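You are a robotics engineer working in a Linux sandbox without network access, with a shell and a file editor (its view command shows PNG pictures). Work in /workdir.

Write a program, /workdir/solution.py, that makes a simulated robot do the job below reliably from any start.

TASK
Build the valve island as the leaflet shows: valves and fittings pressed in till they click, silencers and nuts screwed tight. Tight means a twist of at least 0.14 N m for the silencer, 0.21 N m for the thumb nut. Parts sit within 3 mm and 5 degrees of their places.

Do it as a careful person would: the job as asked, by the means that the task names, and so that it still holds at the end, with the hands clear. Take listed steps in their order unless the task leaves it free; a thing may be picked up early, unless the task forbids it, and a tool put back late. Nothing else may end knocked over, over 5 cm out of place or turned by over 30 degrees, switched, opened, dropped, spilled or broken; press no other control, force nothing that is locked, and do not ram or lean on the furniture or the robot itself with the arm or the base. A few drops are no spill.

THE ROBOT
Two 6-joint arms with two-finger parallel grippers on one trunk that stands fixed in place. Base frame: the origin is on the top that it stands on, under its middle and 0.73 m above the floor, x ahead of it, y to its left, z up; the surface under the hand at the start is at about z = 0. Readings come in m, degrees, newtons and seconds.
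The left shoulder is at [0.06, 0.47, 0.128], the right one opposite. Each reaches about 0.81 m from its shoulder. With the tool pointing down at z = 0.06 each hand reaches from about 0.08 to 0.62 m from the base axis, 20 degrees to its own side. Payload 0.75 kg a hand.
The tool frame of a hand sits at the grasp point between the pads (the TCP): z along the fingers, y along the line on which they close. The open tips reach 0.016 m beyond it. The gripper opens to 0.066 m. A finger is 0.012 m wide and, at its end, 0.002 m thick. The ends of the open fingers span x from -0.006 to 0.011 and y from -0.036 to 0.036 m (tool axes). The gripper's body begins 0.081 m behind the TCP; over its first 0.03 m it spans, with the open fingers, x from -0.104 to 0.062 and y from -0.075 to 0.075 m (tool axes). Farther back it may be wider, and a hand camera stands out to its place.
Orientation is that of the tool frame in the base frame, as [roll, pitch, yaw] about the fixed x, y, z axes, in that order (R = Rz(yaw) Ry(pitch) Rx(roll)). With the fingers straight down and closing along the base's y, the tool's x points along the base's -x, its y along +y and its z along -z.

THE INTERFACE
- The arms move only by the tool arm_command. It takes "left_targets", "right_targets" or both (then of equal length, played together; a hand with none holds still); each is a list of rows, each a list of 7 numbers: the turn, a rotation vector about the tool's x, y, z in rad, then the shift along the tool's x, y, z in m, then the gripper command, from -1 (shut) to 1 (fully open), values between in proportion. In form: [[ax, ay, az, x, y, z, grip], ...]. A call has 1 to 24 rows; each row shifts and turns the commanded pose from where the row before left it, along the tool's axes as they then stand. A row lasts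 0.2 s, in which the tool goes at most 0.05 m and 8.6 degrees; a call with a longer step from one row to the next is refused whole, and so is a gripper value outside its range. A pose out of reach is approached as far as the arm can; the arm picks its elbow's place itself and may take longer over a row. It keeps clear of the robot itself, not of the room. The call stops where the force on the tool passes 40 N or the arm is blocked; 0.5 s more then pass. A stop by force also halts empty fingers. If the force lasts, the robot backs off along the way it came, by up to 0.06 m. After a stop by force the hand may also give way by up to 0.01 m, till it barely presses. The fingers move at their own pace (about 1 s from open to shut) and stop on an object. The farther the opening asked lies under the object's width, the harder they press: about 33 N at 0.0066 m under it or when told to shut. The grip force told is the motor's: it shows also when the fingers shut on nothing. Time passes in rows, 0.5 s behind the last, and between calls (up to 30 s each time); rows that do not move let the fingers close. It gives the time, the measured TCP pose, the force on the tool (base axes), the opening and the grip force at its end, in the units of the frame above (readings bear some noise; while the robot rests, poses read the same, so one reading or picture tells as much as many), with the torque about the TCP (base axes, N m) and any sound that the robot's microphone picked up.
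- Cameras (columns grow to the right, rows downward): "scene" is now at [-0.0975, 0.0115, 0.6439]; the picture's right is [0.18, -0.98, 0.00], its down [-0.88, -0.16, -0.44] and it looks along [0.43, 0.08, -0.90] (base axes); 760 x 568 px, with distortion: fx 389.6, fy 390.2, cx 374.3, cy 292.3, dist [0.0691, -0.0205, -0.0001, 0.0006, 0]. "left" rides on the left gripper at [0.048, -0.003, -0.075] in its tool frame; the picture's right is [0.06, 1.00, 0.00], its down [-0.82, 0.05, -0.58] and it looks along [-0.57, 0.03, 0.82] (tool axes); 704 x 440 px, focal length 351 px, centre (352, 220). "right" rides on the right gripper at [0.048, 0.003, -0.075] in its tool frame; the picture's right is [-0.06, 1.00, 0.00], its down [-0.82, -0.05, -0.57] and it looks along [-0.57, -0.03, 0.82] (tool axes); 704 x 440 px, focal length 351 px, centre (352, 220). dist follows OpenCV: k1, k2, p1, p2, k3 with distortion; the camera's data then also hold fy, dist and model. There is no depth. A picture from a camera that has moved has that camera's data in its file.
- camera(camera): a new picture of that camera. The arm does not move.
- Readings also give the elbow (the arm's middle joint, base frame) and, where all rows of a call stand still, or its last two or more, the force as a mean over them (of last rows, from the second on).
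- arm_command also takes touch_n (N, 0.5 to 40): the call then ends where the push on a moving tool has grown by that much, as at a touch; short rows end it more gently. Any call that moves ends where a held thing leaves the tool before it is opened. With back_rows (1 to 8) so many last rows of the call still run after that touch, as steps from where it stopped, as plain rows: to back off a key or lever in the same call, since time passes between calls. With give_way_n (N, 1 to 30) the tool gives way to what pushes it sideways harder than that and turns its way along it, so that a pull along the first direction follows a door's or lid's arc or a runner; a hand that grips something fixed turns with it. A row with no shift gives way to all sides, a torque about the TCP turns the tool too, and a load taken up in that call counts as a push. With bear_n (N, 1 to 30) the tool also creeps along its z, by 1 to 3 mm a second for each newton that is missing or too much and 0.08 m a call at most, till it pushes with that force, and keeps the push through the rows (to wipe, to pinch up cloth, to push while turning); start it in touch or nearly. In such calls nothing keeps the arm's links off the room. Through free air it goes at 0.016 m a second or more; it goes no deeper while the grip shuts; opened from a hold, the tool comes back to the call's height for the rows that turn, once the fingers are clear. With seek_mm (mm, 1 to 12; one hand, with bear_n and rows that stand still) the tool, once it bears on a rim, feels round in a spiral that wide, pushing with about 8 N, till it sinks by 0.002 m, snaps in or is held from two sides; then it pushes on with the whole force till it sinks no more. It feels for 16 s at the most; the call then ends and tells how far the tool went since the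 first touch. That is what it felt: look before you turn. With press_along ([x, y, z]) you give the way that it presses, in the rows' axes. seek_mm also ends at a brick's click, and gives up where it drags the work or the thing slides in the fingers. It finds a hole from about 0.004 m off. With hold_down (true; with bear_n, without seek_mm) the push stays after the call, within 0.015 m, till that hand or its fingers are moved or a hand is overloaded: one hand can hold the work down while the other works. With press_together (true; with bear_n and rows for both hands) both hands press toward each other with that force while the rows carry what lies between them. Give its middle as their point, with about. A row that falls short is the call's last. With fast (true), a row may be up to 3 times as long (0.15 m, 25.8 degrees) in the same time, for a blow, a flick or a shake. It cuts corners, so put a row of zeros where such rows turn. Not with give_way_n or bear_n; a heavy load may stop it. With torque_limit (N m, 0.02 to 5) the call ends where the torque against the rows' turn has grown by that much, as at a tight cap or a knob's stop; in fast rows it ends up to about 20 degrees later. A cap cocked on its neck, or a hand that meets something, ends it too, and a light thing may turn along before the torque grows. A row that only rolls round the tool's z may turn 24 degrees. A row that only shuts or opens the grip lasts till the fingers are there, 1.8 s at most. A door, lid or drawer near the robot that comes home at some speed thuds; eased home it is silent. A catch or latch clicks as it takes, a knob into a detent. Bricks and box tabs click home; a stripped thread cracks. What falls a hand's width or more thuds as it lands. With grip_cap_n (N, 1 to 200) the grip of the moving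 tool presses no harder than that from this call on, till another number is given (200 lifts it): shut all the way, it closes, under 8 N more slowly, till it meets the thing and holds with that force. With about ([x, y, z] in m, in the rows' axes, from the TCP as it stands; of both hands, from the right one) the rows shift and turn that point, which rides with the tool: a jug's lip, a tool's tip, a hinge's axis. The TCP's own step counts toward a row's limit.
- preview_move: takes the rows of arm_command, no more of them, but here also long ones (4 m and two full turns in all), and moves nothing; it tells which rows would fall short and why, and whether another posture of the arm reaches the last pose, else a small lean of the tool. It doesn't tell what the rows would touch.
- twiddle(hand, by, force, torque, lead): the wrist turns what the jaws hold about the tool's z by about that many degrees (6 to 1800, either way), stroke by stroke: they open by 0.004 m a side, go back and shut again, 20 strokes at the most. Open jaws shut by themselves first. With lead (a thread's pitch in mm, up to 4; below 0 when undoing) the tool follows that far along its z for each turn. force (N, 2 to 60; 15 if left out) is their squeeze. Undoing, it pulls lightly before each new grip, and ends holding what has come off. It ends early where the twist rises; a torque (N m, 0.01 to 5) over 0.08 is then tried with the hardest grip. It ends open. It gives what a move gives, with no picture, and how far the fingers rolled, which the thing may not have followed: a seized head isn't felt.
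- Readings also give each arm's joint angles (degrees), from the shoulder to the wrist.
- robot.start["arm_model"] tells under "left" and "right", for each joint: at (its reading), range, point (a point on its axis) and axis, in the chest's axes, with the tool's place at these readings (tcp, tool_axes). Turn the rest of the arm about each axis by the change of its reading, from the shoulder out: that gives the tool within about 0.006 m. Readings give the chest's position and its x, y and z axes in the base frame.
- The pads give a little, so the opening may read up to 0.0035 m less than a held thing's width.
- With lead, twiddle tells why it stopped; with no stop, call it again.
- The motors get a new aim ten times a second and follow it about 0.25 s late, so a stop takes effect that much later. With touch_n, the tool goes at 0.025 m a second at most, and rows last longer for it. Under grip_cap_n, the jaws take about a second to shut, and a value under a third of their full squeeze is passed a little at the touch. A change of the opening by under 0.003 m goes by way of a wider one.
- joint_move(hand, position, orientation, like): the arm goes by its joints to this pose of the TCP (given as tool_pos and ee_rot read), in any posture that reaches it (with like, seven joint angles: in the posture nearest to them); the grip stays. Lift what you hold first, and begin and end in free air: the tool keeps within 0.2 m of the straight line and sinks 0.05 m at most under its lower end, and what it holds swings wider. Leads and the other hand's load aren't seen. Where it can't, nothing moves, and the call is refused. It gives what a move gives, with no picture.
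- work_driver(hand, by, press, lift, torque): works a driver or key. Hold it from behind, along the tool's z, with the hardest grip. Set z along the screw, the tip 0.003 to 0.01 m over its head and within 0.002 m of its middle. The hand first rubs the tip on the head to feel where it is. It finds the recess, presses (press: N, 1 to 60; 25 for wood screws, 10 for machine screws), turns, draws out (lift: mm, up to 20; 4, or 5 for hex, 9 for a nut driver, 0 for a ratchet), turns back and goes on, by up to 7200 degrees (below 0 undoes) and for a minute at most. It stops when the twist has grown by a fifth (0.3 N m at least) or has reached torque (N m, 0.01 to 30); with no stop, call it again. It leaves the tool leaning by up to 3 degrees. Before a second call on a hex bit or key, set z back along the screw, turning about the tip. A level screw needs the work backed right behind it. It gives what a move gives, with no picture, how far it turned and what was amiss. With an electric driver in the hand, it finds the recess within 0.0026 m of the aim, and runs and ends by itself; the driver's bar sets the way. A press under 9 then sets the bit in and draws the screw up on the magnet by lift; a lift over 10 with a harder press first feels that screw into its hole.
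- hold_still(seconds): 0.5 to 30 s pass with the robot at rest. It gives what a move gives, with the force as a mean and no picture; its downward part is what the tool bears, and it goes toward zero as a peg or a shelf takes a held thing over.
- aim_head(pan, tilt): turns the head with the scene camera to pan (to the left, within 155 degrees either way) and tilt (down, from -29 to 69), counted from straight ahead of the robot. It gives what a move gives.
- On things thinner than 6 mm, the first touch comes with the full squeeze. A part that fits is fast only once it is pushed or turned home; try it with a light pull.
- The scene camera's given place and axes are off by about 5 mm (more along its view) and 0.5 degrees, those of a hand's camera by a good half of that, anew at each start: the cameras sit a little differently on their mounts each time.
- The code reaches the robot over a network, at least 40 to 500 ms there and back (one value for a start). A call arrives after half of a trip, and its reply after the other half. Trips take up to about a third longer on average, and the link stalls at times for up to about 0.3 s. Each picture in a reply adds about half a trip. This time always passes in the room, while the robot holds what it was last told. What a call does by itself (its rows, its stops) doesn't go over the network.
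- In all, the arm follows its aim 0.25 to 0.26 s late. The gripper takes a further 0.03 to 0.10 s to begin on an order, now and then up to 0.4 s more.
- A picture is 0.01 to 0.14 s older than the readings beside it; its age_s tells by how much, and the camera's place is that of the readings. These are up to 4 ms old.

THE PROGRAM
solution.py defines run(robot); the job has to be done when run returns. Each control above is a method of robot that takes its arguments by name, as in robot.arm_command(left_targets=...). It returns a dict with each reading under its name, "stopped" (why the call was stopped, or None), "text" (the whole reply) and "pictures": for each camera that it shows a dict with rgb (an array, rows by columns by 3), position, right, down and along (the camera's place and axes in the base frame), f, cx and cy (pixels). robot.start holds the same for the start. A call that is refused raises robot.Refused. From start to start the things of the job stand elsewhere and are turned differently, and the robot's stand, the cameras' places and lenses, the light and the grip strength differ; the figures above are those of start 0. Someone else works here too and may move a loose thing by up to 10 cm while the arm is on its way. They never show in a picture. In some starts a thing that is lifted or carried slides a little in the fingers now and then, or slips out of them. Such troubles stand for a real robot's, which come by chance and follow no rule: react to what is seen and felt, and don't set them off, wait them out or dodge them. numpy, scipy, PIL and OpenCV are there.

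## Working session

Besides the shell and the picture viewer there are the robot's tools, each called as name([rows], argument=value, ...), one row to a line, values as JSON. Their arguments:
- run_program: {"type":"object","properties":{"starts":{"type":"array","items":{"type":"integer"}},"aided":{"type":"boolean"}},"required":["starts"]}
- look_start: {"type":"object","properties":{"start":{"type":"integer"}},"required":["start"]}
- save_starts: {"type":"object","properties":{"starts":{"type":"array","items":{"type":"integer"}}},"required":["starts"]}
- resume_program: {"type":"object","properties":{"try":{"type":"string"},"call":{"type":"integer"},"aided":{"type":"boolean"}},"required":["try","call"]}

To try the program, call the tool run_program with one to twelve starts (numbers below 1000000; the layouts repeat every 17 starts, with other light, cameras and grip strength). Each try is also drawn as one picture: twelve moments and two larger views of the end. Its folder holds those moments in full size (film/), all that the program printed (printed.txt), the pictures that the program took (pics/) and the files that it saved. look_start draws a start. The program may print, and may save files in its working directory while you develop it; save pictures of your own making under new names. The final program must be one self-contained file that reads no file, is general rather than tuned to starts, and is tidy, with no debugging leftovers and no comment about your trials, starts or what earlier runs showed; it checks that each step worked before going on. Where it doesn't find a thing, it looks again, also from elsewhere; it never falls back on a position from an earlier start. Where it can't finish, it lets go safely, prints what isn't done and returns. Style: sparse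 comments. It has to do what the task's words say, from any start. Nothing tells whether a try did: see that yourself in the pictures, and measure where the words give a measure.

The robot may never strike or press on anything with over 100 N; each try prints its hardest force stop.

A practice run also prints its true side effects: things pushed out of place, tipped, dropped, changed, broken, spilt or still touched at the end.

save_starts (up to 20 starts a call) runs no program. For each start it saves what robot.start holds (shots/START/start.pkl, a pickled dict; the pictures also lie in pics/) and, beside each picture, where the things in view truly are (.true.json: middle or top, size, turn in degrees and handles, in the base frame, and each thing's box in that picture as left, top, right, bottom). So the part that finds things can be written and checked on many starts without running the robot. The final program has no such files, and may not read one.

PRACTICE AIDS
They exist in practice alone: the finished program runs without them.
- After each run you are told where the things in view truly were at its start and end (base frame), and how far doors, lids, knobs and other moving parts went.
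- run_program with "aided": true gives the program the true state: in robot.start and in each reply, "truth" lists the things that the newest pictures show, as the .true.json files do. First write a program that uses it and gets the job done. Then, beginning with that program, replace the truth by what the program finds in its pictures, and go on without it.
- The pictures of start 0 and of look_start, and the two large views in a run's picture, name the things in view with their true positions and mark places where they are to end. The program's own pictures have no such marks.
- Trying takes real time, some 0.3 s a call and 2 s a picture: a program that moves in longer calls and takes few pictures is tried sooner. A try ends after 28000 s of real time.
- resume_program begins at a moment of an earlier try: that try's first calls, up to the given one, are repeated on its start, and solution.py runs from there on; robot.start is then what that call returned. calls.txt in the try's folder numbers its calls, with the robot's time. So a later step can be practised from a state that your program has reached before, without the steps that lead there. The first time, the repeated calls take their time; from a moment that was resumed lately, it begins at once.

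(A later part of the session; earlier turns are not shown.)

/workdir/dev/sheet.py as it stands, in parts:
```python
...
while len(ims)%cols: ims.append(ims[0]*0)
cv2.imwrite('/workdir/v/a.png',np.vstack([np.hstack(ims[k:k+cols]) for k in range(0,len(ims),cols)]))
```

run_program(starts=[200,201,202,203,204,205,206,207,208,209,210,211])

```text
start 200: the program ran to its end; ended at 1772 s after 957 calls; force stops 0; side effects: none; picture: runs/041_start200/film.png
truly, at the start (base frame, m): manifold middle [0.258, -0.053, 0.038], turned -86.0 degrees; clamp rail middle [0.223, 0.328, 0.015], turned 84.0 degrees; kick valve middle [0.181, 0.17, 0.03], turned -97.0 degrees; lift valve middle [0.461, 0.172, 0.03], turned 56.0 degrees; belt valve middle [0.42, 0.27, 0.03], turned -7.0 degrees; tape valve middle [0.426, -0.033, 0.03], turned 34.0 degrees; tube fitting middle [0.408, -0.218, 0.016], turned 102.0 degrees; tube fitting middle [0.44, -0.153, 0.016], turned 71.0 degrees; tube fitting middle [0.176, -0.324, 0.016], turned -173.0 degrees; tube fitting middle [0.155, -0.264, 0.016], turned 130.0 degrees; silencer middle [0.123, -0.308, 0.026], turned 95.0 degrees; silencer middle [0.274, -0.333, 0.026], turned 17.0 degrees; thumb nut middle [0.157, -0.031, 0.014], turned -4.0 degrees; thumb nut middle [0.431, -0.421, 0.014], turned -26.0 degrees; valve rack middle [0.34, 0.23, 0.01], turned -90.0 degrees; fittings rack middle [0.34, -0.34, 0.01], turned -90.0 degrees
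truly, at the end (base frame, m): manifold middle [0.242, -0.057, 0.038], turned -85.0 degrees; clamp rail middle [0.274, -0.053, 0.065], turned -85.0 degrees; kick valve middle [0.252, -0.008, 0.043], turned -85.0 degrees; lift valve middle [0.255, -0.04, 0.043], turned -85.0 degrees; belt valve middle [0.257, -0.071, 0.042], turned -85.0 degrees; tape valve middle [0.26, -0.103, 0.042], turned -85.0 degrees; tube fitting middle [0.203, -0.012, 0.029], turned -107.0 degrees; tube fitting middle [0.208, -0.076, 0.029], turned -148.0 degrees; tube fitting middle [0.205, -0.044, 0.029], turned -42.0 degrees; tube fitting middle [0.21, -0.107, 0.029], turned -105.0 degrees; silencer middle [0.207, 0.053, 0.041], turned -54.0 degrees; silencer middle [0.226, -0.17, 0.041], turned -135.0 degrees; thumb nut middle [0.266, 0.034, 0.069], turned 31.0 degrees; thumb nut middle [0.281, -0.142, 0.069], turned 20.0 degrees; fittings rack middle [0.34, -0.34, 0.01], turned -90.0 degrees; safety goggles middle [0.6, -0.6, 0.037], turned -78.0 degrees
The valve island is built.

start 201: the program ran to its end; ended at 1748 s after 1064 calls; force stops 0; side effects: none; picture: runs/041_start201/film.png
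truly, at the start (base frame, m): manifold middle [0.225, -0.02, 0.038], turned 2.0 degrees; clamp rail middle [0.3, 0.316, 0.015], turned -104.0 degrees; kick valve middle [0.15, 0.283, 0.03], turned 23.0 degrees; lift valve middle [0.449, 0.078, 0.03], turned 143.0 degrees; belt valve middle [0.153, 0.128, 0.03], turned -14.0 degrees; tape valve middle [0.521, 0.37, 0.03], turned 44.0 degrees; tube fitting middle [0.297, -0.367, 0.016], turned -108.0 degrees; tube fitting middle [0.497, -0.39, 0.016], turned 95.0 degrees; tube fitting middle [0.275, -0.298, 0.016], turned -12.0 degrees; tube fitting middle [0.097, -0.229, 0.016], turned -81.0 degrees; silencer middle [0.475, -0.23, 0.012], turned 112.0 degrees; silencer middle [0.292, -0.223, 0.026], turned 146.0 degrees; thumb nut middle [0.424, -0.161, 0.014], turned -169.0 degrees; thumb nut middle [0.326, -0.51, 0.014], turned -133.0 degrees; fittings rack middle [0.39, -0.34, 0.01], turned -90.0 degrees; valve rack middle [0.39, 0.23, 0.01], turned -90.0 degrees
truly, at the end (base frame, m): manifold middle [0.225, -0.025, 0.038], turned 0.0 degrees; clamp rail middle [0.225, 0.005, 0.065], turned 0.0 degrees; kick valve middle [0.177, -0.011, 0.042], turned 0.0 degrees; lift valve middle [0.209, -0.011, 0.043], turned 0.0 degrees; belt valve middle [0.241, -0.011, 0.043], turned 0.0 degrees; tape valve middle [0.273, -0.011, 0.043], turned 0.0 degrees; tube fitting middle [0.209, -0.061, 0.029], turned 131.0 degrees; tube fitting middle [0.273, -0.061, 0.029], turned 18.0 degrees; tube fitting middle [0.241, -0.061, 0.03], turned -147.0 degrees; tube fitting middle [0.177, -0.061, 0.029], turned 114.0 degrees; silencer middle [0.113, -0.051, 0.041], turned 57.0 degrees; silencer middle [0.337, -0.052, 0.041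], turned -63.0 degrees; thumb nut middle [0.137, 0.006, 0.069], turned -128.0 degrees; thumb nut middle [0.313, 0.005, 0.069], turned 46.0 degrees; fittings rack middle [0.39, -0.34, 0.01], turned -90.0 degrees; safety goggles middle [0.65, -0.6, 0.037], turned -78.0 degrees
The valve island is built.

start 202: the program ran to its end; ended at 1932 s after 1148 calls; force stops 0; side effects: none; picture: runs/041_start202/film.png
truly, at the start (base frame, m): manifold middle [0.323, 0.105, 0.038], turned -95.0 degrees; clamp rail middle [0.036, 0.257, 0.015], turned -8.0 degrees; kick valve middle [0.221, 0.181, 0.03], turned -178.0 degrees; lift valve middle [0.203, 0.402, 0.03], turned -41.0 degrees; belt valve middle [0.458, 0.197, 0.03], turned 124.0 degrees; tape valve middle [0.437, 0.096, 0.03], turned 117.0 degrees; tube fitting middle [0.466, -0.294, 0.016], turned 64.0 degrees; tube fitting middle [0.193, 0.093, 0.016], turned 150.0 degrees; tube fitting middle [0.266, -0.145, 0.016], turned -15.0 degrees; tube fitting middle [0.34, -0.309, 0.016], turned 108.0 degrees; silencer middle [0.308, -0.147, 0.026], turned -46.0 degrees; silencer middle [0.462, -0.118, 0.026], turned 107.0 degrees; thumb nut middle [0.206, -0.053, 0.014], turned 13.0 degrees; thumb nut middle [0.534, -0.129, 0.014], turned -29.0 degrees; fittings rack middle [0.39, -0.19, 0.01], turned -90.0 degrees; leaflet middle [0.62, 0.154, 0.133], turned -91.0 degrees
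truly, at the end (base frame, m): manifold middle [0.314, 0.106, 0.038], turned -93.0 degrees; clamp rail middle [0.344, 0.106, 0.065], turned -93.0 degrees; kick valve middle [0.33, 0.154, 0.042], turned -93.0 degrees; lift valve middle [0.329, 0.122, 0.042], turned -93.0 degrees; belt valve middle [0.327, 0.09, 0.043], turned -93.0 degrees; tape valve middle [0.326, 0.058, 0.043], turned -93.0 degrees; tube fitting middle [0.281, 0.156, 0.029], turned 36.0 degrees; tube fitting middle [0.276, 0.06, 0.029], turned 43.0 degrees; tube fitting middle [0.279, 0.124, 0.029], turned -33.0 degrees; tube fitting middle [0.277, 0.092, 0.029], turned -118.0 degrees; silencer middle [0.283, -0.004, 0.041], turned 150.0 degrees; silencer middle [0.294, 0.22, 0.041], turned 34.0 degrees; thumb nut middle [0.349, 0.193, 0.069], turned 28.0 degrees; thumb nut middle [0.341, 0.017, 0.069], turned 33.0 degrees; valve rack middle [0.39, 0.38, 0.01], turned -90.0 degrees
The valve island is built.

start 203: the program ran to its end; ended at 2428 s after 1346 calls; force stops 0; side effects: none; picture: runs/041_start203/film.png
truly, at the start (base frame, m): manifold middle [0.358, 0.049, 0.038], turned -180.0 degrees; clamp rail middle [0.163, 0.328, 0.015], turned 76.0 degrees; kick valve middle [0.329, 0.413, 0.03], turned -162.0 degrees; lift valve middle [0.259, 0.214, 0.03], turned 162.0 degrees; belt valve middle [0.517, 0.255, 0.011], turned -177.0 degrees; tape valve middle [0.416, 0.404, 0.03], turned -6.0 degrees; tube fitting middle [0.28, -0.267, 0.016], turned 62.0 degrees; tube fitting middle [0.307, -0.197, 0.016], turned -146.0 degrees; tube fitting middle [0.341, -0.131, 0.016], turned -135.0 degrees; tube fitting middle [0.26, -0.398, 0.016], turned 62.0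 degrees; silencer middle [0.377, -0.257, 0.026], turned 147.0 degrees; silencer middle [0.174, -0.29, 0.026], turned 120.0 degrees; thumb nut middle [0.278, -0.136, 0.014], turned 1.0 degrees; thumb nut middle [0.387, -0.094, 0.014], turned 70.0 degrees; fittings rack middle [0.449, -0.321, 0.01], turned -79.0 degrees; valve rack middle [0.44, 0.23, 0.01], turned -84.0 degrees
truly, at the end (base frame, m): manifold middle [0.354, 0.032, 0.038], turned -177.0 degrees; clamp rail middle [0.356, 0.001, 0.065], turned 2.0 degrees; kick valve middle [0.403, 0.021, 0.043], turned -177.0 degrees; lift valve middle [0.371, 0.019, 0.043], turned -177.0 degrees; belt valve middle [0.339, 0.018, 0.042], turned -177.0 degrees; tape valve middle [0.307, 0.016, 0.042], turned -177.0 degrees; tube fitting middle [0.368, 0.069, 0.029], turned -86.0 degrees; tube fitting middle [0.337, 0.067, 0.029], turned 67.0 degrees; tube fitting middle [0.4, 0.071, 0.029], turned 78.0 degrees; tube fitting middle [0.305, 0.066, 0.029], turned -54.0 degrees; silencer middle [0.465, 0.064, 0.041], turned -22.0 degrees; silencer middle [0.241, 0.053, 0.041], turned 66.0 degrees; thumb nut middle [0.268, -0.003, 0.069], turned 13.0 degrees; thumb nut middle [0.444, 0.006, 0.069], turned -21.0 degrees; fittings rack middle [0.449, -0.321, 0.01], turned -79.0 degrees; safety goggles middle [0.65, -0.55, 0.037], turned -78.0 degrees
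The valve island is built.

start 204: the program ran to its end; ended at 1604 s after 976 calls; force stops 0; side effects: none; picture: runs/041_start204/film.png
truly, at the start (base frame, m): manifold middle [0.271, 0.07, 0.038], turned -95.0 degrees; clamp rail middle [0.141, 0.251, 0.015], turned -113.0 degrees; kick valve middle [0.444, 0.191, 0.03], turned 28.0 degrees; lift valve middle [0.243, 0.377, 0.03], turned -45.0 degrees; belt valve middle [0.391, 0.016, 0.03], turned 30.0 degrees; tape valve middle [0.205, 0.455, 0.03], turned 31.0 degrees; tube fitting middle [0.363, 0.085, 0.016], turned 114.0 degrees; tube fitting middle [0.067, -0.063, 0.016], turned 29.0 degrees; tube fitting middle [0.42, -0.042, 0.016], turned 76.0 degrees; tube fitting middle [0.176, -0.151, 0.016], turned -72.0 degrees; silencer middle [0.271, -0.283, 0.026], turned 130.0 degrees; silencer middle [0.242, -0.146, 0.026], turned -66.0 degrees; thumb nut middle [0.198, -0.273, 0.014], turned -90.0 degrees; thumb nut middle [0.119, 0.046, 0.014], turned -33.0 degrees; fittings rack middle [0.333, -0.246, 0.01], turned -93.0 degrees; valve rack middle [0.34, 0.33, 0.01], turned -90.0 degrees
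truly, at the end (base frame, m): manifold middle [0.256, 0.07, 0.038], turned -95.0 degrees; clamp rail middle [0.286, 0.068, 0.065], turned -95.0 degrees; kick valve middle [0.274, 0.117, 0.042], turned -95.0 degrees; lift valve middle [0.271, 0.085, 0.042], turned -95.0 degrees; belt valve middle [0.269, 0.053, 0.043], turned -95.0 degrees; tape valve middle [0.266, 0.021, 0.043], turned -95.0 degrees; tube fitting middle [0.219, 0.057, 0.029], turned -40.0 degrees; tube fitting middle [0.222, 0.089, 0.029], turned -110.0 degrees; tube fitting middle [0.224, 0.121, 0.029], turned 133.0 degrees; tube fitting middle [0.217, 0.025, 0.029], turned 3.0 degrees; silencer middle [0.239, 0.184, 0.041], turned 27.0 degrees; silencer middle [0.222, -0.039, 0.041], turned 85.0 degrees; thumb nut middle [0.28, -0.02, 0.069], turned -1.0 degrees; thumb nut middle [0.294, 0.155, 0.069], turned -15.0 degrees; valve rack middle [0.34, 0.33, 0.01], turned -90.0 degrees; safety goggles middle [0.6, -0.5, 0.037], turned -78.0 degrees
The valve island is built.

start 205: the program ran to its end; ended at 2362 s after 1307 calls; force stops 0; side effects: none; picture: runs/041_start205/film.png
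truly, at the start (base frame, m): manifold middle [0.386, -0.006, 0.038], turned -131.0 degrees; clamp rail middle [0.3, 0.409, 0.015], turned 78.0 degrees; kick valve middle [0.095, 0.267, 0.011], turned 9.0 degrees; lift valve middle [0.298, 0.233, 0.03], turned 73.0 degrees; belt valve middle [0.475, 0.217, 0.03], turned -148.0 degrees; tube fitting middle [0.212, -0.05, 0.016], turned -45.0 degrees; tube fitting middle [0.167, 0.025, 0.016], turned 57.0 degrees; tube fitting middle [0.34, -0.359, 0.016], turned -56.0 degrees; tube fitting middle [0.384, -0.414, 0.016], turned -121.0 degrees; silencer middle [0.331, -0.214, 0.026], turned -11.0 degrees; silencer middle [0.488, -0.262, 0.026], turned -116.0 degrees; thumb nut middle [0.477, -0.2, 0.014], turned 4.0 degrees; thumb nut middle [0.232, -0.222, 0.014], turned 6.0 degrees; leaflet middle [0.629, 0.068, 0.133], turned -89.0 degrees; fittings rack middle [0.39, -0.24, 0.01], turned -90.0 degrees; valve rack middle [0.39, 0.33, 0.01], turned -90.0 degrees
truly, at the end (base frame, m): manifold middle [0.378, -0.013, 0.038], turned -131.0 degrees; clamp rail middle [0.401, -0.034, 0.065], turned 48.0 degrees; kick valve middle [0.42, 0.013, 0.043], turned -131.0 degrees; lift valve middle [0.399, -0.01, 0.043], turned -131.0 degrees; belt valve middle [0.378, -0.034, 0.042], turned -131.0 degrees; tape valve middle [0.357, -0.059, 0.042], turned -131.0 degrees; tube fitting middle [0.319, -0.026, 0.029], turned 19.0 degrees; tube fitting middle [0.341, -0.002, 0.029], turned 123.0 degrees; tube fitting middle [0.362, 0.023, 0.029], turned 10.0 degrees; tube fitting middle [0.383, 0.047, 0.029], turned -43.0 degrees; silencer middle [0.284, -0.08, 0.041], turned -172.0 degrees; silencer middle [0.433, 0.088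, 0.041], turned 115.0 degrees; thumb nut middle [0.343, -0.1, 0.069], turned 67.0 degrees; thumb nut middle [0.46, 0.032, 0.069], turned 14.0 degrees; valve rack middle [0.39, 0.33, 0.01], turned -90.0 degrees; fittings rack middle [0.39, -0.24, 0.01], turned -90.0 degrees
The valve island is built.

start 206: the program ran to its end; ended at 2200 s after 1120 calls; force stops 0; side effects: none; picture: runs/041_start206/film.png
truly, at the start (base frame, m): manifold middle [0.208, -0.078, 0.038], turned -180.0 degrees; clamp rail middle [0.067, 0.19, 0.015], turned -31.0 degrees; kick valve middle [0.282, 0.135, 0.03], turned -17.0 degrees; lift valve middle [0.425, 0.302, 0.03], turned 179.0 degrees; belt valve middle [0.344, 0.072, 0.03], turned -1.0 degrees; tape valve middle [0.218, 0.336, 0.03], turned 64.0 degrees; tube fitting middle [0.276, 0.213, 0.016], turned 75.0 degrees; tube fitting middle [0.239, -0.204, 0.016], turned 157.0 degrees; tube fitting middle [0.447, -0.186, 0.016], turned -7.0 degrees; tube fitting middle [0.243, -0.248, 0.016], turned 161.0 degrees; silencer middle [0.212, 0.085, 0.026], turned 132.0 degrees; silencer middle [0.458, -0.092, 0.026], turned 173.0 degrees; thumb nut middle [0.258, -0.298, 0.014], turned 4.0 degrees; thumb nut middle [0.141, 0.067, 0.014], turned 163.0 degrees; valve rack middle [0.34, 0.33, 0.01], turned -90.0 degrees; fittings rack middle [0.34, -0.24, 0.01], turned -90.0 degrees
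truly, at the end (base frame, m): manifold middle [0.208, -0.077, 0.038], turned 176.0 degrees; clamp rail middle [0.206, -0.107, 0.065], turned 176.0 degrees; kick valve middle [0.255, -0.094, 0.042], turned 176.0 degrees; lift valve middle [0.223, -0.092, 0.042], turned 176.0 degrees; belt valve middle [0.191, -0.089, 0.043], turned 176.0 degrees; tape valve middle [0.159, -0.087, 0.043], turned 176.0 degrees; tube fitting middle [0.195, -0.04, 0.029], turned -17.0 degrees; tube fitting middle [0.258, -0.044, 0.029], turned -175.0 degrees; tube fitting middle [0.163, -0.037, 0.029], turned 51.0 degrees; tube fitting middle [0.227, -0.042, 0.029], turned 169.0 degrees; silencer middle [0.098, -0.043, 0.041], turned -109.0 degrees; silencer middle [0.322, -0.059, 0.041], turned -85.0 degrees; thumb nut middle [0.118, -0.101, 0.069], turned 133.0 degrees; thumb nut middle [0.294, -0.114, 0.069], turned 135.0 degrees; valve rack middle [0.34, 0.33, 0.01], turned -90.0 degrees; safety goggles middle [0.6, -0.5, 0.037], turned -78.0 degrees
The valve island is built.

start 207: the program ran to its end; ended at 2195 s after 1137 calls; force stops 0; side effects: none; picture: runs/041_start207/film.png
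truly, at the start (base frame, m): manifold middle [0.391, 0.056, 0.038], turned -90.0 degrees; clamp rail middle [0.261, 0.468, 0.015], turned -74.0 degrees; kick valve middle [0.505, 0.356, 0.03], turned 168.0 degrees; lift valve middle [0.242, 0.24, 0.03], turned -37.0 degrees; belt valve middle [0.315, 0.25, 0.03], turned 3.0 degrees; tape valve middle [0.157, 0.308, 0.03], turned -5.0 degrees; tube fitting middle [0.307, -0.273, 0.016], turned 151.0 degrees; tube fitting middle [0.312, -0.155, 0.016], turned 32.0 degrees; tube fitting middle [0.354, -0.328, 0.016], turned 20.0 degrees; tube fitting middle [0.497, -0.279, 0.016], turned 131.0 degrees; silencer middle [0.246, 0.088, 0.026], turned 113.0 degrees; silencer middle [0.292, 0.009, 0.026], turned -112.0 degrees; thumb nut middle [0.186, -0.059, 0.014], turned -151.0 degrees; thumb nut middle [0.229, -0.008, 0.014], turned 90.0 degrees; fittings rack middle [0.39, -0.19, 0.01], turned -90.0 degrees; leaflet middle [0.634, 0.069, 0.133], turned -77.0 degrees
truly, at the end (base frame, m): manifold middle [0.383, 0.055, 0.038], turned -91.0 degrees; clamp rail middle [0.413, 0.055, 0.065], turned 89.0 degrees; kick valve middle [0.397, 0.103, 0.042], turned -91.0 degrees; lift valve middle [0.397, 0.071, 0.042], turned -91.0 degrees; belt valve middle [0.396, 0.039, 0.043], turned -91.0 degrees; tape valve middle [0.396, 0.007, 0.043], turned -91.0 degrees; tube fitting middle [0.347, 0.071, 0.029], turned -44.0 degrees; tube fitting middle [0.347, 0.103, 0.029], turned -15.0 degrees; tube fitting middle [0.347, 0.039, 0.029], turned -176.0 degrees; tube fitting middle [0.346, 0.007, 0.029], turned -79.0 degrees; silencer middle [0.355, -0.057, 0.041], turned 110.0 degrees; silencer middle [0.358, 0.167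, 0.041], turned 19.0 degrees; thumb nut middle [0.413, -0.034, 0.069], turned 163.0 degrees; thumb nut middle [0.415, 0.142, 0.069], turned 118.0 degrees; valve rack middle [0.39, 0.38, 0.01], turned -90.0 degrees
The valve island is built.

start 208: the program ran to its end; ended at 2829 s after 1298 calls; force stops 0; side effects: none; picture: runs/041_start208/film.png
truly, at the start (base frame, m): manifold middle [0.409, -0.01, 0.038], turned -114.0 degrees; clamp rail middle [0.156, 0.101, 0.015], turned 19.0 degrees; kick valve middle [0.203, 0.225, 0.03], turned 27.0 degrees; lift valve middle [0.193, 0.327, 0.03], turned -105.0 degrees; belt valve middle [0.501, 0.207, 0.03], turned 142.0 degrees; tape valve middle [0.329, 0.444, 0.03], turned 63.0 degrees; tube fitting middle [0.534, -0.249, 0.016], turned -36.0 degrees; tube fitting middle [0.53, -0.182, 0.016], turned 175.0 degrees; tube fitting middle [0.273, 0.016, 0.016], turned -36.0 degrees; tube fitting middle [0.467, -0.176, 0.016], turned 166.0 degrees; silencer middle [0.197, 0.01, 0.026], turned 171.0 degrees; silencer middle [0.342, -0.424, 0.026], turned -178.0 degrees; thumb nut middle [0.231, -0.118, 0.014], turned -105.0 degrees; thumb nut middle [0.202, -0.26, 0.014], turned -63.0 degrees; valve rack middle [0.39, 0.28, 0.01], turned -90.0 degrees; fittings rack middle [0.39, -0.29, 0.01], turned -90.0 degrees
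truly, at the end (base frame, m): manifold middle [0.394, -0.016, 0.038], turned -113.0 degrees; clamp rail middle [0.422, -0.029, 0.065], turned 66.0 degrees; kick valve middle [0.425, 0.022, 0.043], turned -113.0 degrees; lift valve middle [0.413, -0.007, 0.043], turned -113.0 degrees; belt valve middle [0.4, -0.036, 0.042], turned -113.0 degrees; tape valve middle [0.387, -0.066, 0.042], turned -113.0 degrees; tube fitting middle [0.354, -0.017, 0.029], turned 136.0 degrees; tube fitting middle [0.367, 0.013, 0.029], turned -177.0 degrees; tube fitting middle [0.379, 0.042, 0.029], turned -174.0 degrees; tube fitting middle [0.342, -0.046, 0.029], turned -67.0 degrees; silencer middle [0.414, 0.097, 0.041], turned -25.0 degrees; silencer middle [0.326, -0.109, 0.041], turned 15.0 degrees; thumb nut middle [0.387, -0.109, 0.069], turned -124.0 degrees; thumb nut middle [0.457, 0.052, 0.069], turned -84.0 degrees; fittings rack middle [0.39, -0.29, 0.01], turned -90.0 degrees; valve rack middle [0.39, 0.28, 0.01], turned -90.0 degrees
The valve island is built.

start 209: the program ran to its end; ended at 3094 s after 1653 calls; force stops 0; side effects: none; picture: runs/041_start209/film.png
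truly, at the start (base frame, m): manifold middle [0.418, 0.02, 0.038], turned -95.0 degrees; clamp rail middle [0.188, 0.029, 0.015], turned 140.0 degrees; kick valve middle [0.289, 0.176, 0.03], turned -51.0 degrees; lift valve middle [0.16, 0.172, 0.03], turned 142.0 degrees; belt valve middle [0.324, 0.455, 0.03], turned 27.0 degrees; tape valve middle [0.51, 0.222, 0.03], turned -63.0 degrees; tube fitting middle [0.429, -0.171, 0.016], turned 68.0 degrees; tube fitting middle [0.54, -0.353, 0.016], turned -4.0 degrees; tube fitting middle [0.263, -0.182, 0.016], turned 63.0 degrees; tube fitting middle [0.157, -0.256, 0.016], turned 58.0 degrees; silencer middle [0.435, -0.4, 0.026], turned -95.0 degrees; silencer middle [0.344, -0.16, 0.026], turned 77.0 degrees; thumb nut middle [0.32, -0.083, 0.014], turned 116.0 degrees; thumb nut middle [0.19, -0.396, 0.014], turned 1.0 degrees; fittings rack middle [0.38, -0.3, 0.01], turned -91.0 degrees; valve rack middle [0.39, 0.28, 0.01], turned -90.0 degrees
truly, at the end (base frame, m): manifold middle [0.409, 0.021, 0.038], turned -95.0 degrees; clamp rail middle [0.441, 0.019, 0.065], turned -95.0 degrees; kick valve middle [0.427, 0.068, 0.043], turned -95.0 degrees; lift valve middle [0.425, 0.036, 0.043], turned -95.0 degrees; belt valve middle [0.422, 0.004, 0.042], turned -95.0 degrees; tape valve middle [0.419, -0.028, 0.042], turned -95.0 degrees; tube fitting middle [0.37, -0.024, 0.029], turned -162.0 degrees; tube fitting middle [0.375, 0.04, 0.029], turned 95.0 degrees; tube fitting middle [0.377, 0.072, 0.029], turned -173.0 degrees; tube fitting middle [0.372, 0.008, 0.029], turned -179.0 degrees; silencer middle [0.393, 0.135, 0.041], turned -153.0 degrees; silencer middle [0.375, -0.089, 0.041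], turned -130.0 degrees; thumb nut middle [0.433, -0.069, 0.069], turned 148.0 degrees; thumb nut middle [0.447, 0.106, 0.069], turned 76.0 degrees; fittings rack middle [0.38, -0.3, 0.01], turned -91.0 degrees; valve rack middle [0.39, 0.28, 0.01], turned -90.0 degrees
The valve island is built.

start 210: the program ran to its end; ended at 1930 s after 1035 calls; force stops 0; side effects: none; picture: runs/041_start210/film.png
truly, at the start (base frame, m): manifold middle [0.356, 0.094, 0.038], turned -9.0 degrees; clamp rail middle [0.1, 0.106, 0.015], turned 79.0 degrees; kick valve middle [0.514, 0.233, 0.03], turned -71.0 degrees; lift valve middle [0.193, 0.415, 0.03], turned 1.0 degrees; belt valve middle [0.187, -0.057, 0.03], turned -74.0 degrees; tape valve middle [0.205, 0.348, 0.03], turned 108.0 degrees; tube fitting middle [0.287, -0.32, 0.016], turned -64.0 degrees; tube fitting middle [0.534, -0.171, 0.016], turned -103.0 degrees; tube fitting middle [0.43, -0.054, 0.016], turned 172.0 degrees; tube fitting middle [0.218, -0.263, 0.016], turned -139.0 degrees; silencer middle [0.182, -0.121, 0.026], turned -139.0 degrees; silencer middle [0.317, -0.057, 0.026], turned -131.0 degrees; thumb nut middle [0.294, -0.123, 0.014], turned 121.0 degrees; thumb nut middle [0.255, -0.052, 0.014], turned 124.0 degrees; fittings rack middle [0.39, -0.29, 0.01], turned -90.0 degrees; valve rack middle [0.39, 0.28, 0.01], turned -90.0 degrees
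truly, at the end (base frame, m): manifold middle [0.355, 0.099, 0.038], turned -10.0 degrees; clamp rail middle [0.418, 0.118, 0.085], turned 169.0 degrees; kick valve middle [0.311, 0.121, 0.043], turned -10.0 degrees; lift valve middle [0.342, 0.115, 0.043], turned -10.0 degrees; belt valve middle [0.373, 0.11, 0.043], turned -10.0 degrees; tape valve middle [0.405, 0.105, 0.043], turned -10.0 degrees; tube fitting middle [0.333, 0.066, 0.029], turned 168.0 degrees; tube fitting middle [0.365, 0.061, 0.029], turned -39.0 degrees; tube fitting middle [0.302, 0.071, 0.029], turned -168.0 degrees; tube fitting middle [0.397, 0.055, 0.029], turned 62.0 degrees; silencer middle [0.461, 0.054, 0.041], turned -38.0 degrees; silencer middle [0.24, 0.092, 0.041], turned -10.0 degrees; thumb nut middle [0.294, -0.123, 0.014], turned 121.0 degrees; thumb nut middle [0.255, -0.052, 0.014], turned 124.0 degrees; fittings rack middle [0.39, -0.29, 0.01], turned -90.0 degrees; valve rack middle [0.39, 0.28, 0.01], turned -90.0 degrees
Not done: rail, nut, nut. Last trouble: the fingers do not get round the rail.

start 211: the program ran to its end; ended at 2230 s after 1305 calls; force stops 0; side effects: none; picture: runs/041_start211/film.png
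truly, at the start (base frame, m): manifold middle [0.209, 0.0, 0.038], turned 21.0 degrees; clamp rail middle [0.181, 0.217, 0.015], turned -106.0 degrees; kick valve middle [0.282, 0.291, 0.03], turned 43.0 degrees; belt valve middle [0.386, 0.05, 0.03], turned 2.0 degrees; tape valve middle [0.57, 0.19, 0.03], turned 31.0 degrees; tube fitting middle [0.475, -0.245, 0.016], turned 27.0 degrees; tube fitting middle [0.405, -0.474, 0.016], turned 64.0 degrees; tube fitting middle [0.508, -0.364, 0.016], turned 79.0 degrees; tube fitting middle [0.192, -0.437, 0.016], turned 50.0 degrees; silencer middle [0.19, -0.163, 0.026], turned 19.0 degrees; silencer middle [0.194, -0.344, 0.026], turned 39.0 degrees; thumb nut middle [0.272, -0.168, 0.014], turned -51.0 degrees; thumb nut middle [0.372, -0.197, 0.014], turned 53.0 degrees; valve rack middle [0.39, 0.23, 0.01], turned -90.0 degrees; leaflet middle [0.643, -0.092, 0.133], turned -80.0 degrees; fittings rack middle [0.39, -0.34, 0.01], turned -90.0 degrees
truly, at the end (base frame, m): manifold middle [0.207, 0.01, 0.038], turned 33.0 degrees; clamp rail middle [0.19, 0.035, 0.065], turned -147.0 degrees; kick valve middle [0.159, -0.004, 0.042], turned 33.0 degrees; lift valve middle [0.186, 0.013, 0.042], turned 33.0 degrees; belt valve middle [0.213, 0.031, 0.043], turned 33.0 degrees; tape valve middle [0.239, 0.048, 0.043], turned 33.0 degrees; tube fitting middle [0.213, -0.029, 0.029], turned -64.0 degrees; tube fitting middle [0.24, -0.011, 0.029], turned 6.0 degrees; tube fitting middle [0.267, 0.006, 0.029], turned 7.0 degrees; tube fitting middle [0.186, -0.046, 0.029], turned -22.0 degrees; silencer middle [0.127, -0.073, 0.041], turned -165.0 degrees; silencer middle [0.315, 0.049, 0.041], turned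 -78.0 degrees; thumb nut middle [0.264, 0.084, 0.069], turned -44.0 degrees; thumb nut middle [0.116, -0.012, 0.069], turned 15.0 degrees; fittings rack middle [0.39, -0.34, 0.01], turned -90.0 degrees
The valve island is built.
```

```bash
cd /workdir; ls runs/041_start210 runs/041_start210/film; tail -3 runs/041_start210/calls.txt; head -5 runs/041_start210/calls.txt; ls runs/041_start210/pics/*.png | sed 's/.*\///' | sort -n | tail -75 | tr '\n' ' '
```

```text
runs/041_start210:
calls.txt
film
film.png
pics
printed.txt
solution.py

runs/041_start210/film:
00_0s.png
01_110s.png
02_262s.png
03_486s.png
04_717s.png
05_1087s.png
06_1442s.png
07_1567s.png
08_1654s.png
09_1741s.png
10_1832s.png
11_1930s.png
1033 1924.8 s arm_command
1034 1930.1 s arm_command
1035 1930.2 s camera
1 1.2 s aim_head
2 6.5 s arm_command
3 10.9 s arm_command
4 11.1 s camera
5 28.8 s arm_command
854_scene.png 857_left.png 859_left.png 863_left.png 865_left.png 870_scene.png 873_left.png 875_left.png 880_left.png 884_left.png 887_scene.png 890_left.png 892_left.png 897_left.png 902_scene.png 905_left.png 910_left.png 912_left.png 915_left.png 920_scene.png 921_scene.png 924_left.png 926_left.png 927_left.png 930_left.png 935_scene.png 938_left.png 940_left.png 944_left.png 946_left.png 951_scene.png 954_left.png 957_left.png 960_left.png 964_left.png 969_scene.png 972_left.png 974_left.png 976_left.png 980_left.png 983_scene.png 986_left.png 988_left.png 990_left.png 995_left.png 998_scene.png 999_scene.png 1002_left.png 1004_left.png 1007_left.png 1011_left.png 1016_scene.png 1019_left.png 1021_left.png 1024_left.png 1028_left.png 1033_scene.png 1036_left.png 1038_left.png 1041_left.png 1046_left.png 1049_left.png 1052_scene.png 1055_left.png 1057_left.png 1060_left.png 1064_left.png 1067_left.png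 1072_scene.png 1075_left.png 1077_left.png 1079_left.png 1084_left.png 1086_left.png 1089_scene.png 
```

View /workdir/runs/041_start210/film.png

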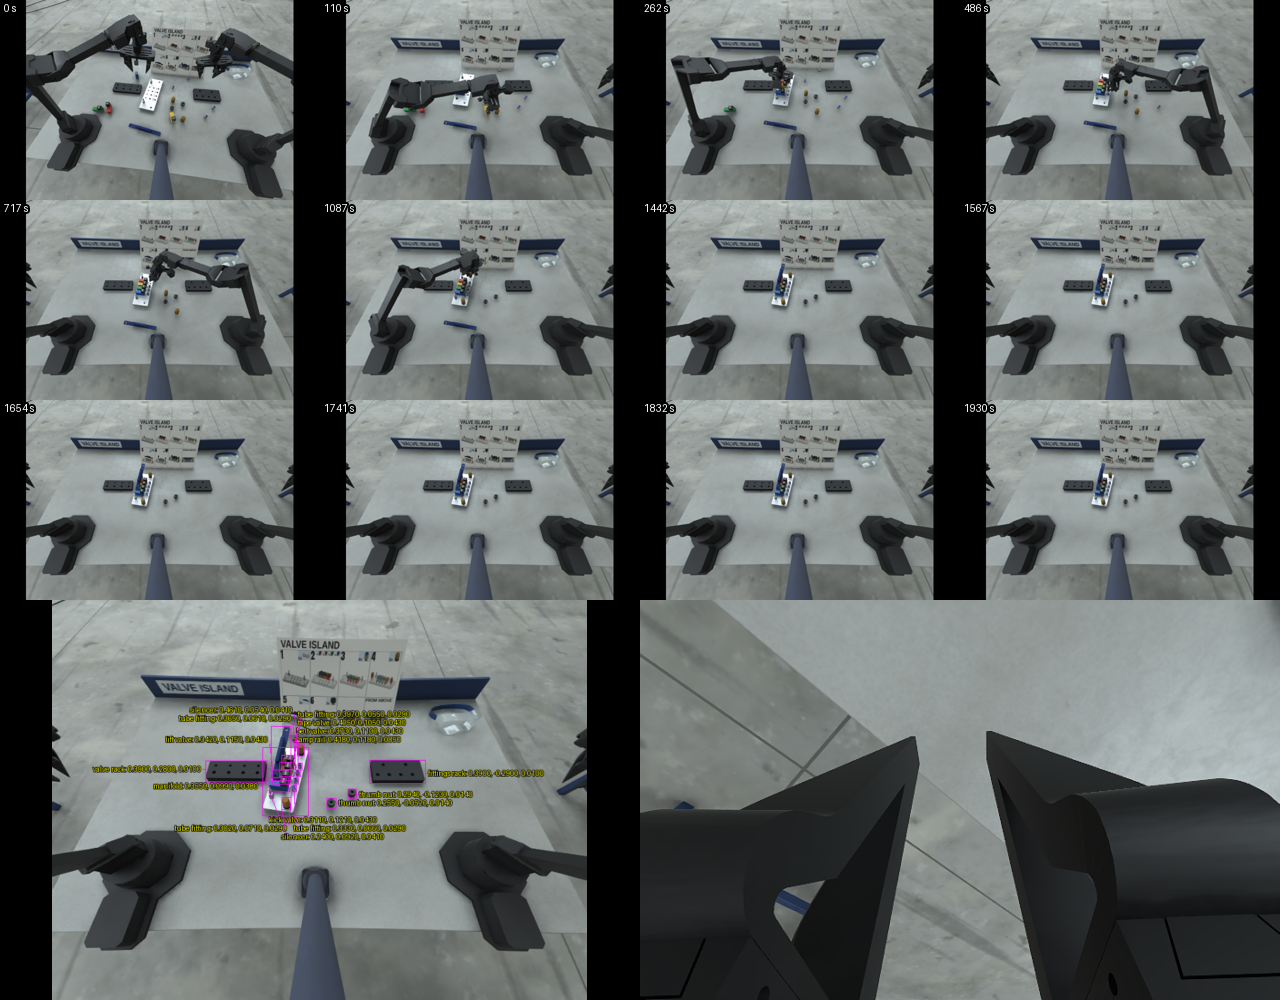

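```bash
cd /workdir && cat > dev/raw.py <<'EOF'
# raw.py RUN scale cols n1 n2 ... | a-b
import sys,glob,cv2,numpy as np
d='/workdir/runs/'+sys.argv[1]+'/pics/'; sc=float(sys.argv[2]); cols=int(sys.argv[3])
fs=sorted(glob.glob(d+'*.png'),key=lambda f:int(f.split('/')[-1].split('_')[0])); N=lambda f:int(f.split('/')[-1].split('_')[0])
sel=[]
for a in sys.argv[4:]:
    lo,hi=(map(int,a.split('-')) if '-' in a else (int(a),int(a))); sel+=[f for f in fs if lo<=N(f)<=hi]
ims=[]
for f in sel:
    im=cv2.imread(f)
    if 'scene' in f: im=im[100:320,204:556]
    im=cv2.resize(im,(int(704*sc),int(440*sc)),interpolation=cv2.INTER_AREA); cv2.putText(im,f.split('/')[-1][:-4],(4,14),0,.5,(0,0,255),1); ims.append(im)
while len(ims)%cols: ims.append(ims[0]*0)
cv2.imwrite('/workdir/v/a.png',np.vstack([np.hstack(ims[i:i+cols]) for i in range(0,len(ims),cols)])); print(len(sel))
EOF
awk '$2+0>1290 && $2+0<1500 && /camera/' runs/041_start210/calls.txt | tr '\n' ';'; ls runs/041_start210/pics/*.png | sed 's/.*\///' | sort -n | tail -112 | head -38 | tr '\n' ' '
```

```text
687 1294.5 s camera;690 1299.1 s camera;708 1343.6 s camera;711 1351.0 s camera;714 1360.0 s camera;716 1362.2 s camera;718 1364.1 s camera;720 1366.7 s camera;724 1372.4 s camera;729 1382.0 s camera;732 1391.0 s camera;735 1394.9 s camera;737 1396.9 s camera;739 1399.7 s camera;744 1409.2 s camera;747 1417.8 s camera;750 1421.7 s camera;752 1423.7 s camera;757 1431.2 s camera;758 1431.9 s camera;763 1441.7 s camera;766 1450.5 s camera;768 1452.7 s camera;772 1458.0 s camera;777 1465.7 s camera;782 1475.3 s camera;783 1477.7 s camera;786 1486.7 s camera;788 1488.8 s camera;790 1490.8 s camera;795 1498.7 s camera;714_left.png 717_left.png 720_left.png 723_left.png 729_left.png 735_left.png 740_left.png 743_left.png 762_left.png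 765_scene.png 768_left.png 770_left.png 772_left.png 774_left.png 778_left.png 783_scene.png 786_left.png 789_left.png 791_left.png 793_left.png 798_scene.png 801_left.png 804_left.png 806_left.png 811_left.png 812_left.png 817_scene.png 820_left.png 822_left.png 826_left.png 831_left.png 836_scene.png 837_scene.png 840_left.png 842_left.png 844_left.png 849_left.png 854_scene.png 
```

```bash
cd /workdir && python dev/raw.py 041_start210 0.55 4 765-831; sed -n 705,765p runs/041_start210/calls.txt | awk '{printf "%s %s %s;", $1,$2,substr($4,1,3)}'
```

```text
22
705 1340.4 arm;706 1341.5 arm;707 1343.4 arm;708 1343.6 cam;709 1345.5 arm;710 1350.8 arm;711 1351.0 cam;712 1354.3 arm;713 1359.7 arm;714 1360.0 cam;715 1362.0 arm;716 1362.2 cam;717 1364.0 arm;718 1364.1 cam;719 1366.6 arm;720 1366.7 cam;721 1369.0 arm;722 1370.6 arm;723 1372.3 arm;724 1372.4 cam;725 1374.1 arm;726 1375.3 arm;727 1376.6 arm;728 1381.9 arm;729 1382.0 cam;730 1385.4 arm;731 1390.8 arm;732 1391.0 cam;733 1393.0 arm;734 1394.7 arm;735 1394.9 cam;736 1396.7 arm;737 1396.9 cam;738 1399.5 arm;739 1399.7 cam;740 1401.5 arm;741 1402.5 arm;742 1403.8 arm;743 1409.1 arm;744 1409.2 cam;745 1412.4 arm;746 1417.7 arm;747 1417.8 cam;748 1419.9 arm;749 1421.6 arm;750 1421.7 cam;751 1423.5 arm;752 1423.7 cam;753 1426.0 arm;754 1427.7 arm;755 1429.3 arm;756 1431.0 arm;757 1431.2 cam;758 1431.9 cam;759 1433.9 arm;760 1435.0 arm;761 1436.2 arm;762 1441.5 arm;763 1441.7 cam;764 1445.0 arm;765 1450.3 arm;
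```

View /workdir/v/a.png

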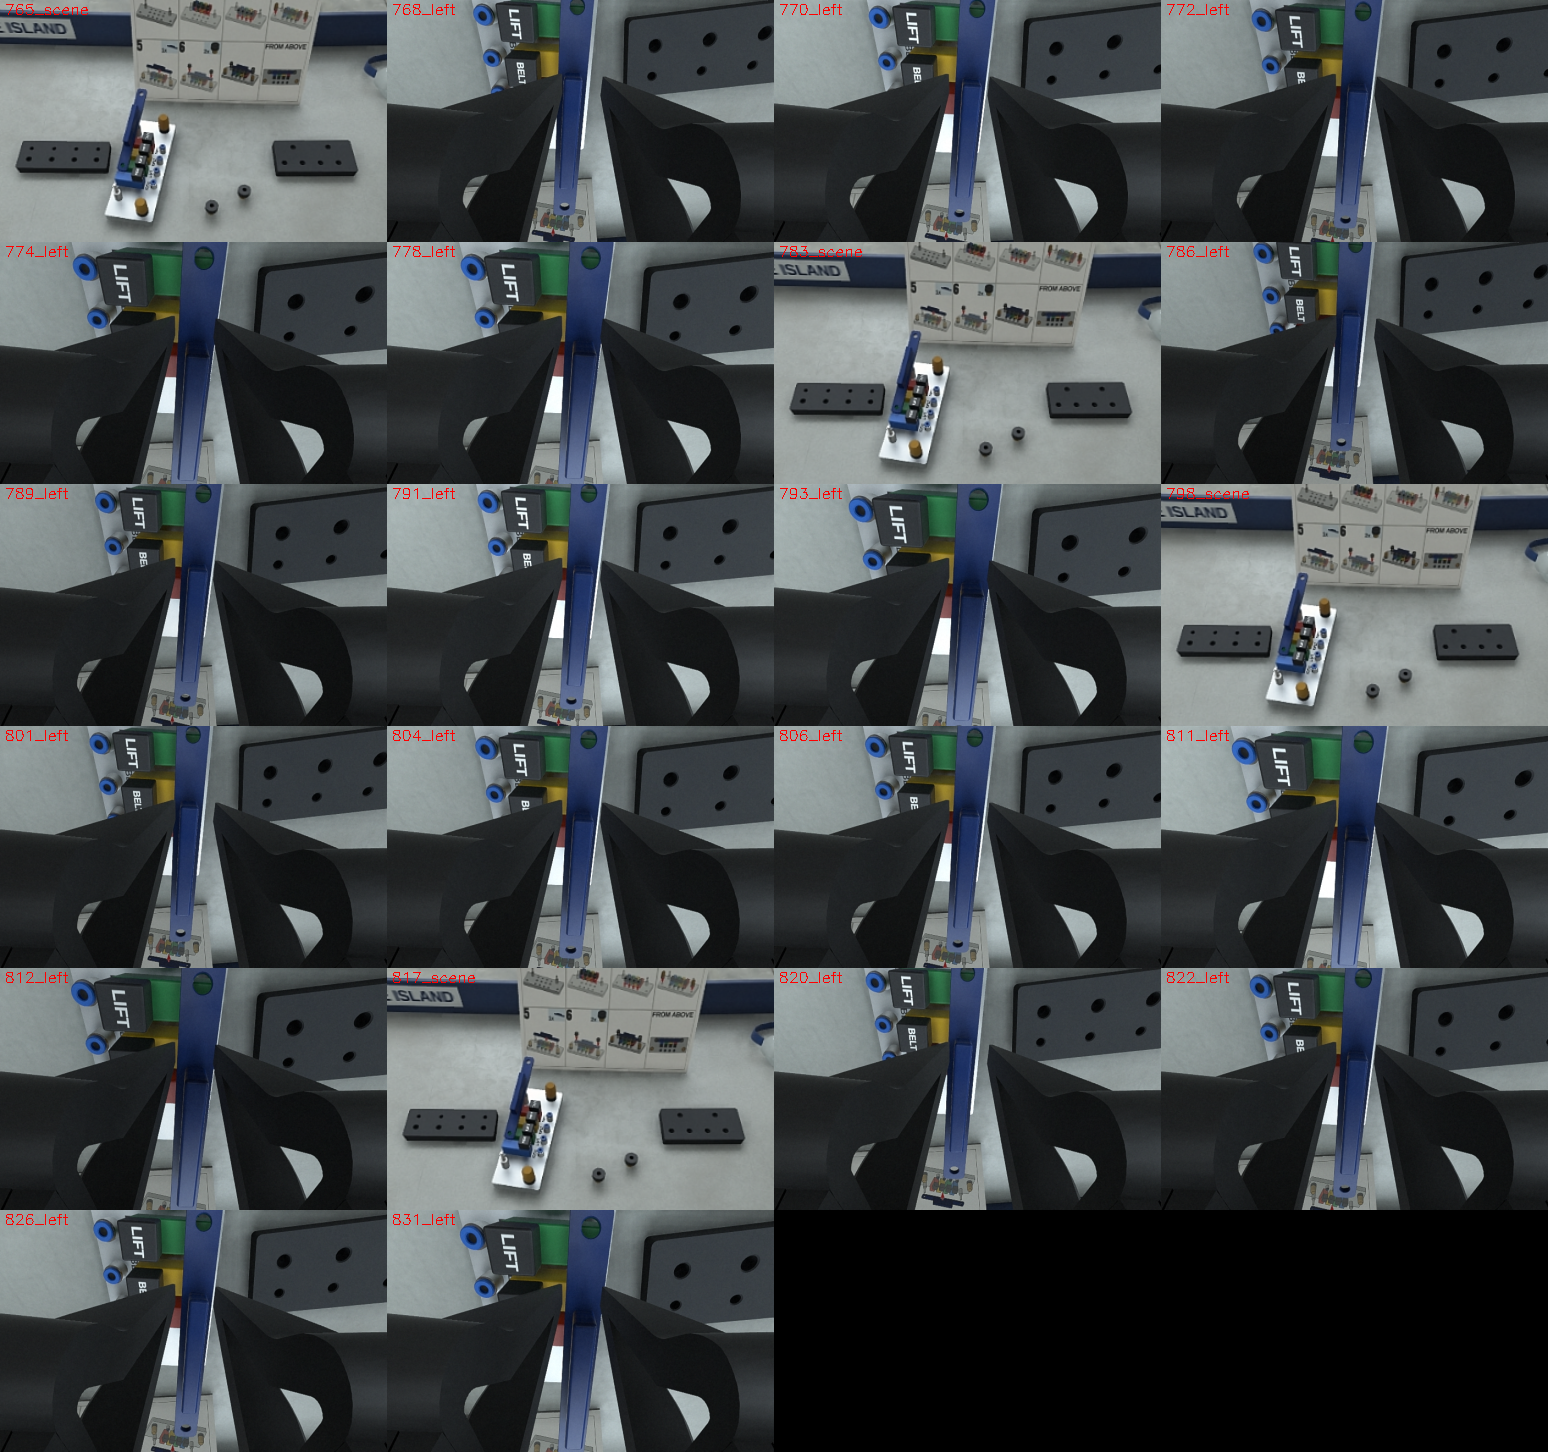

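```bash
cd /workdir && ls runs/041_start210/pics/*.png | sed 's/.*\///' | sort -n | awk -F_ '$1>670 && $1<766' | tr '\n' ' '; python dev/raw.py 041_start210 0.55 4 685-762
```

```text
682_left.png 694_left.png 696_left.png 698_left.png 702_left.png 706_scene.png 711_left.png 714_left.png 717_left.png 720_left.png 723_left.png 729_left.png 735_left.png 740_left.png 743_left.png 762_left.png 765_scene.png 15
```

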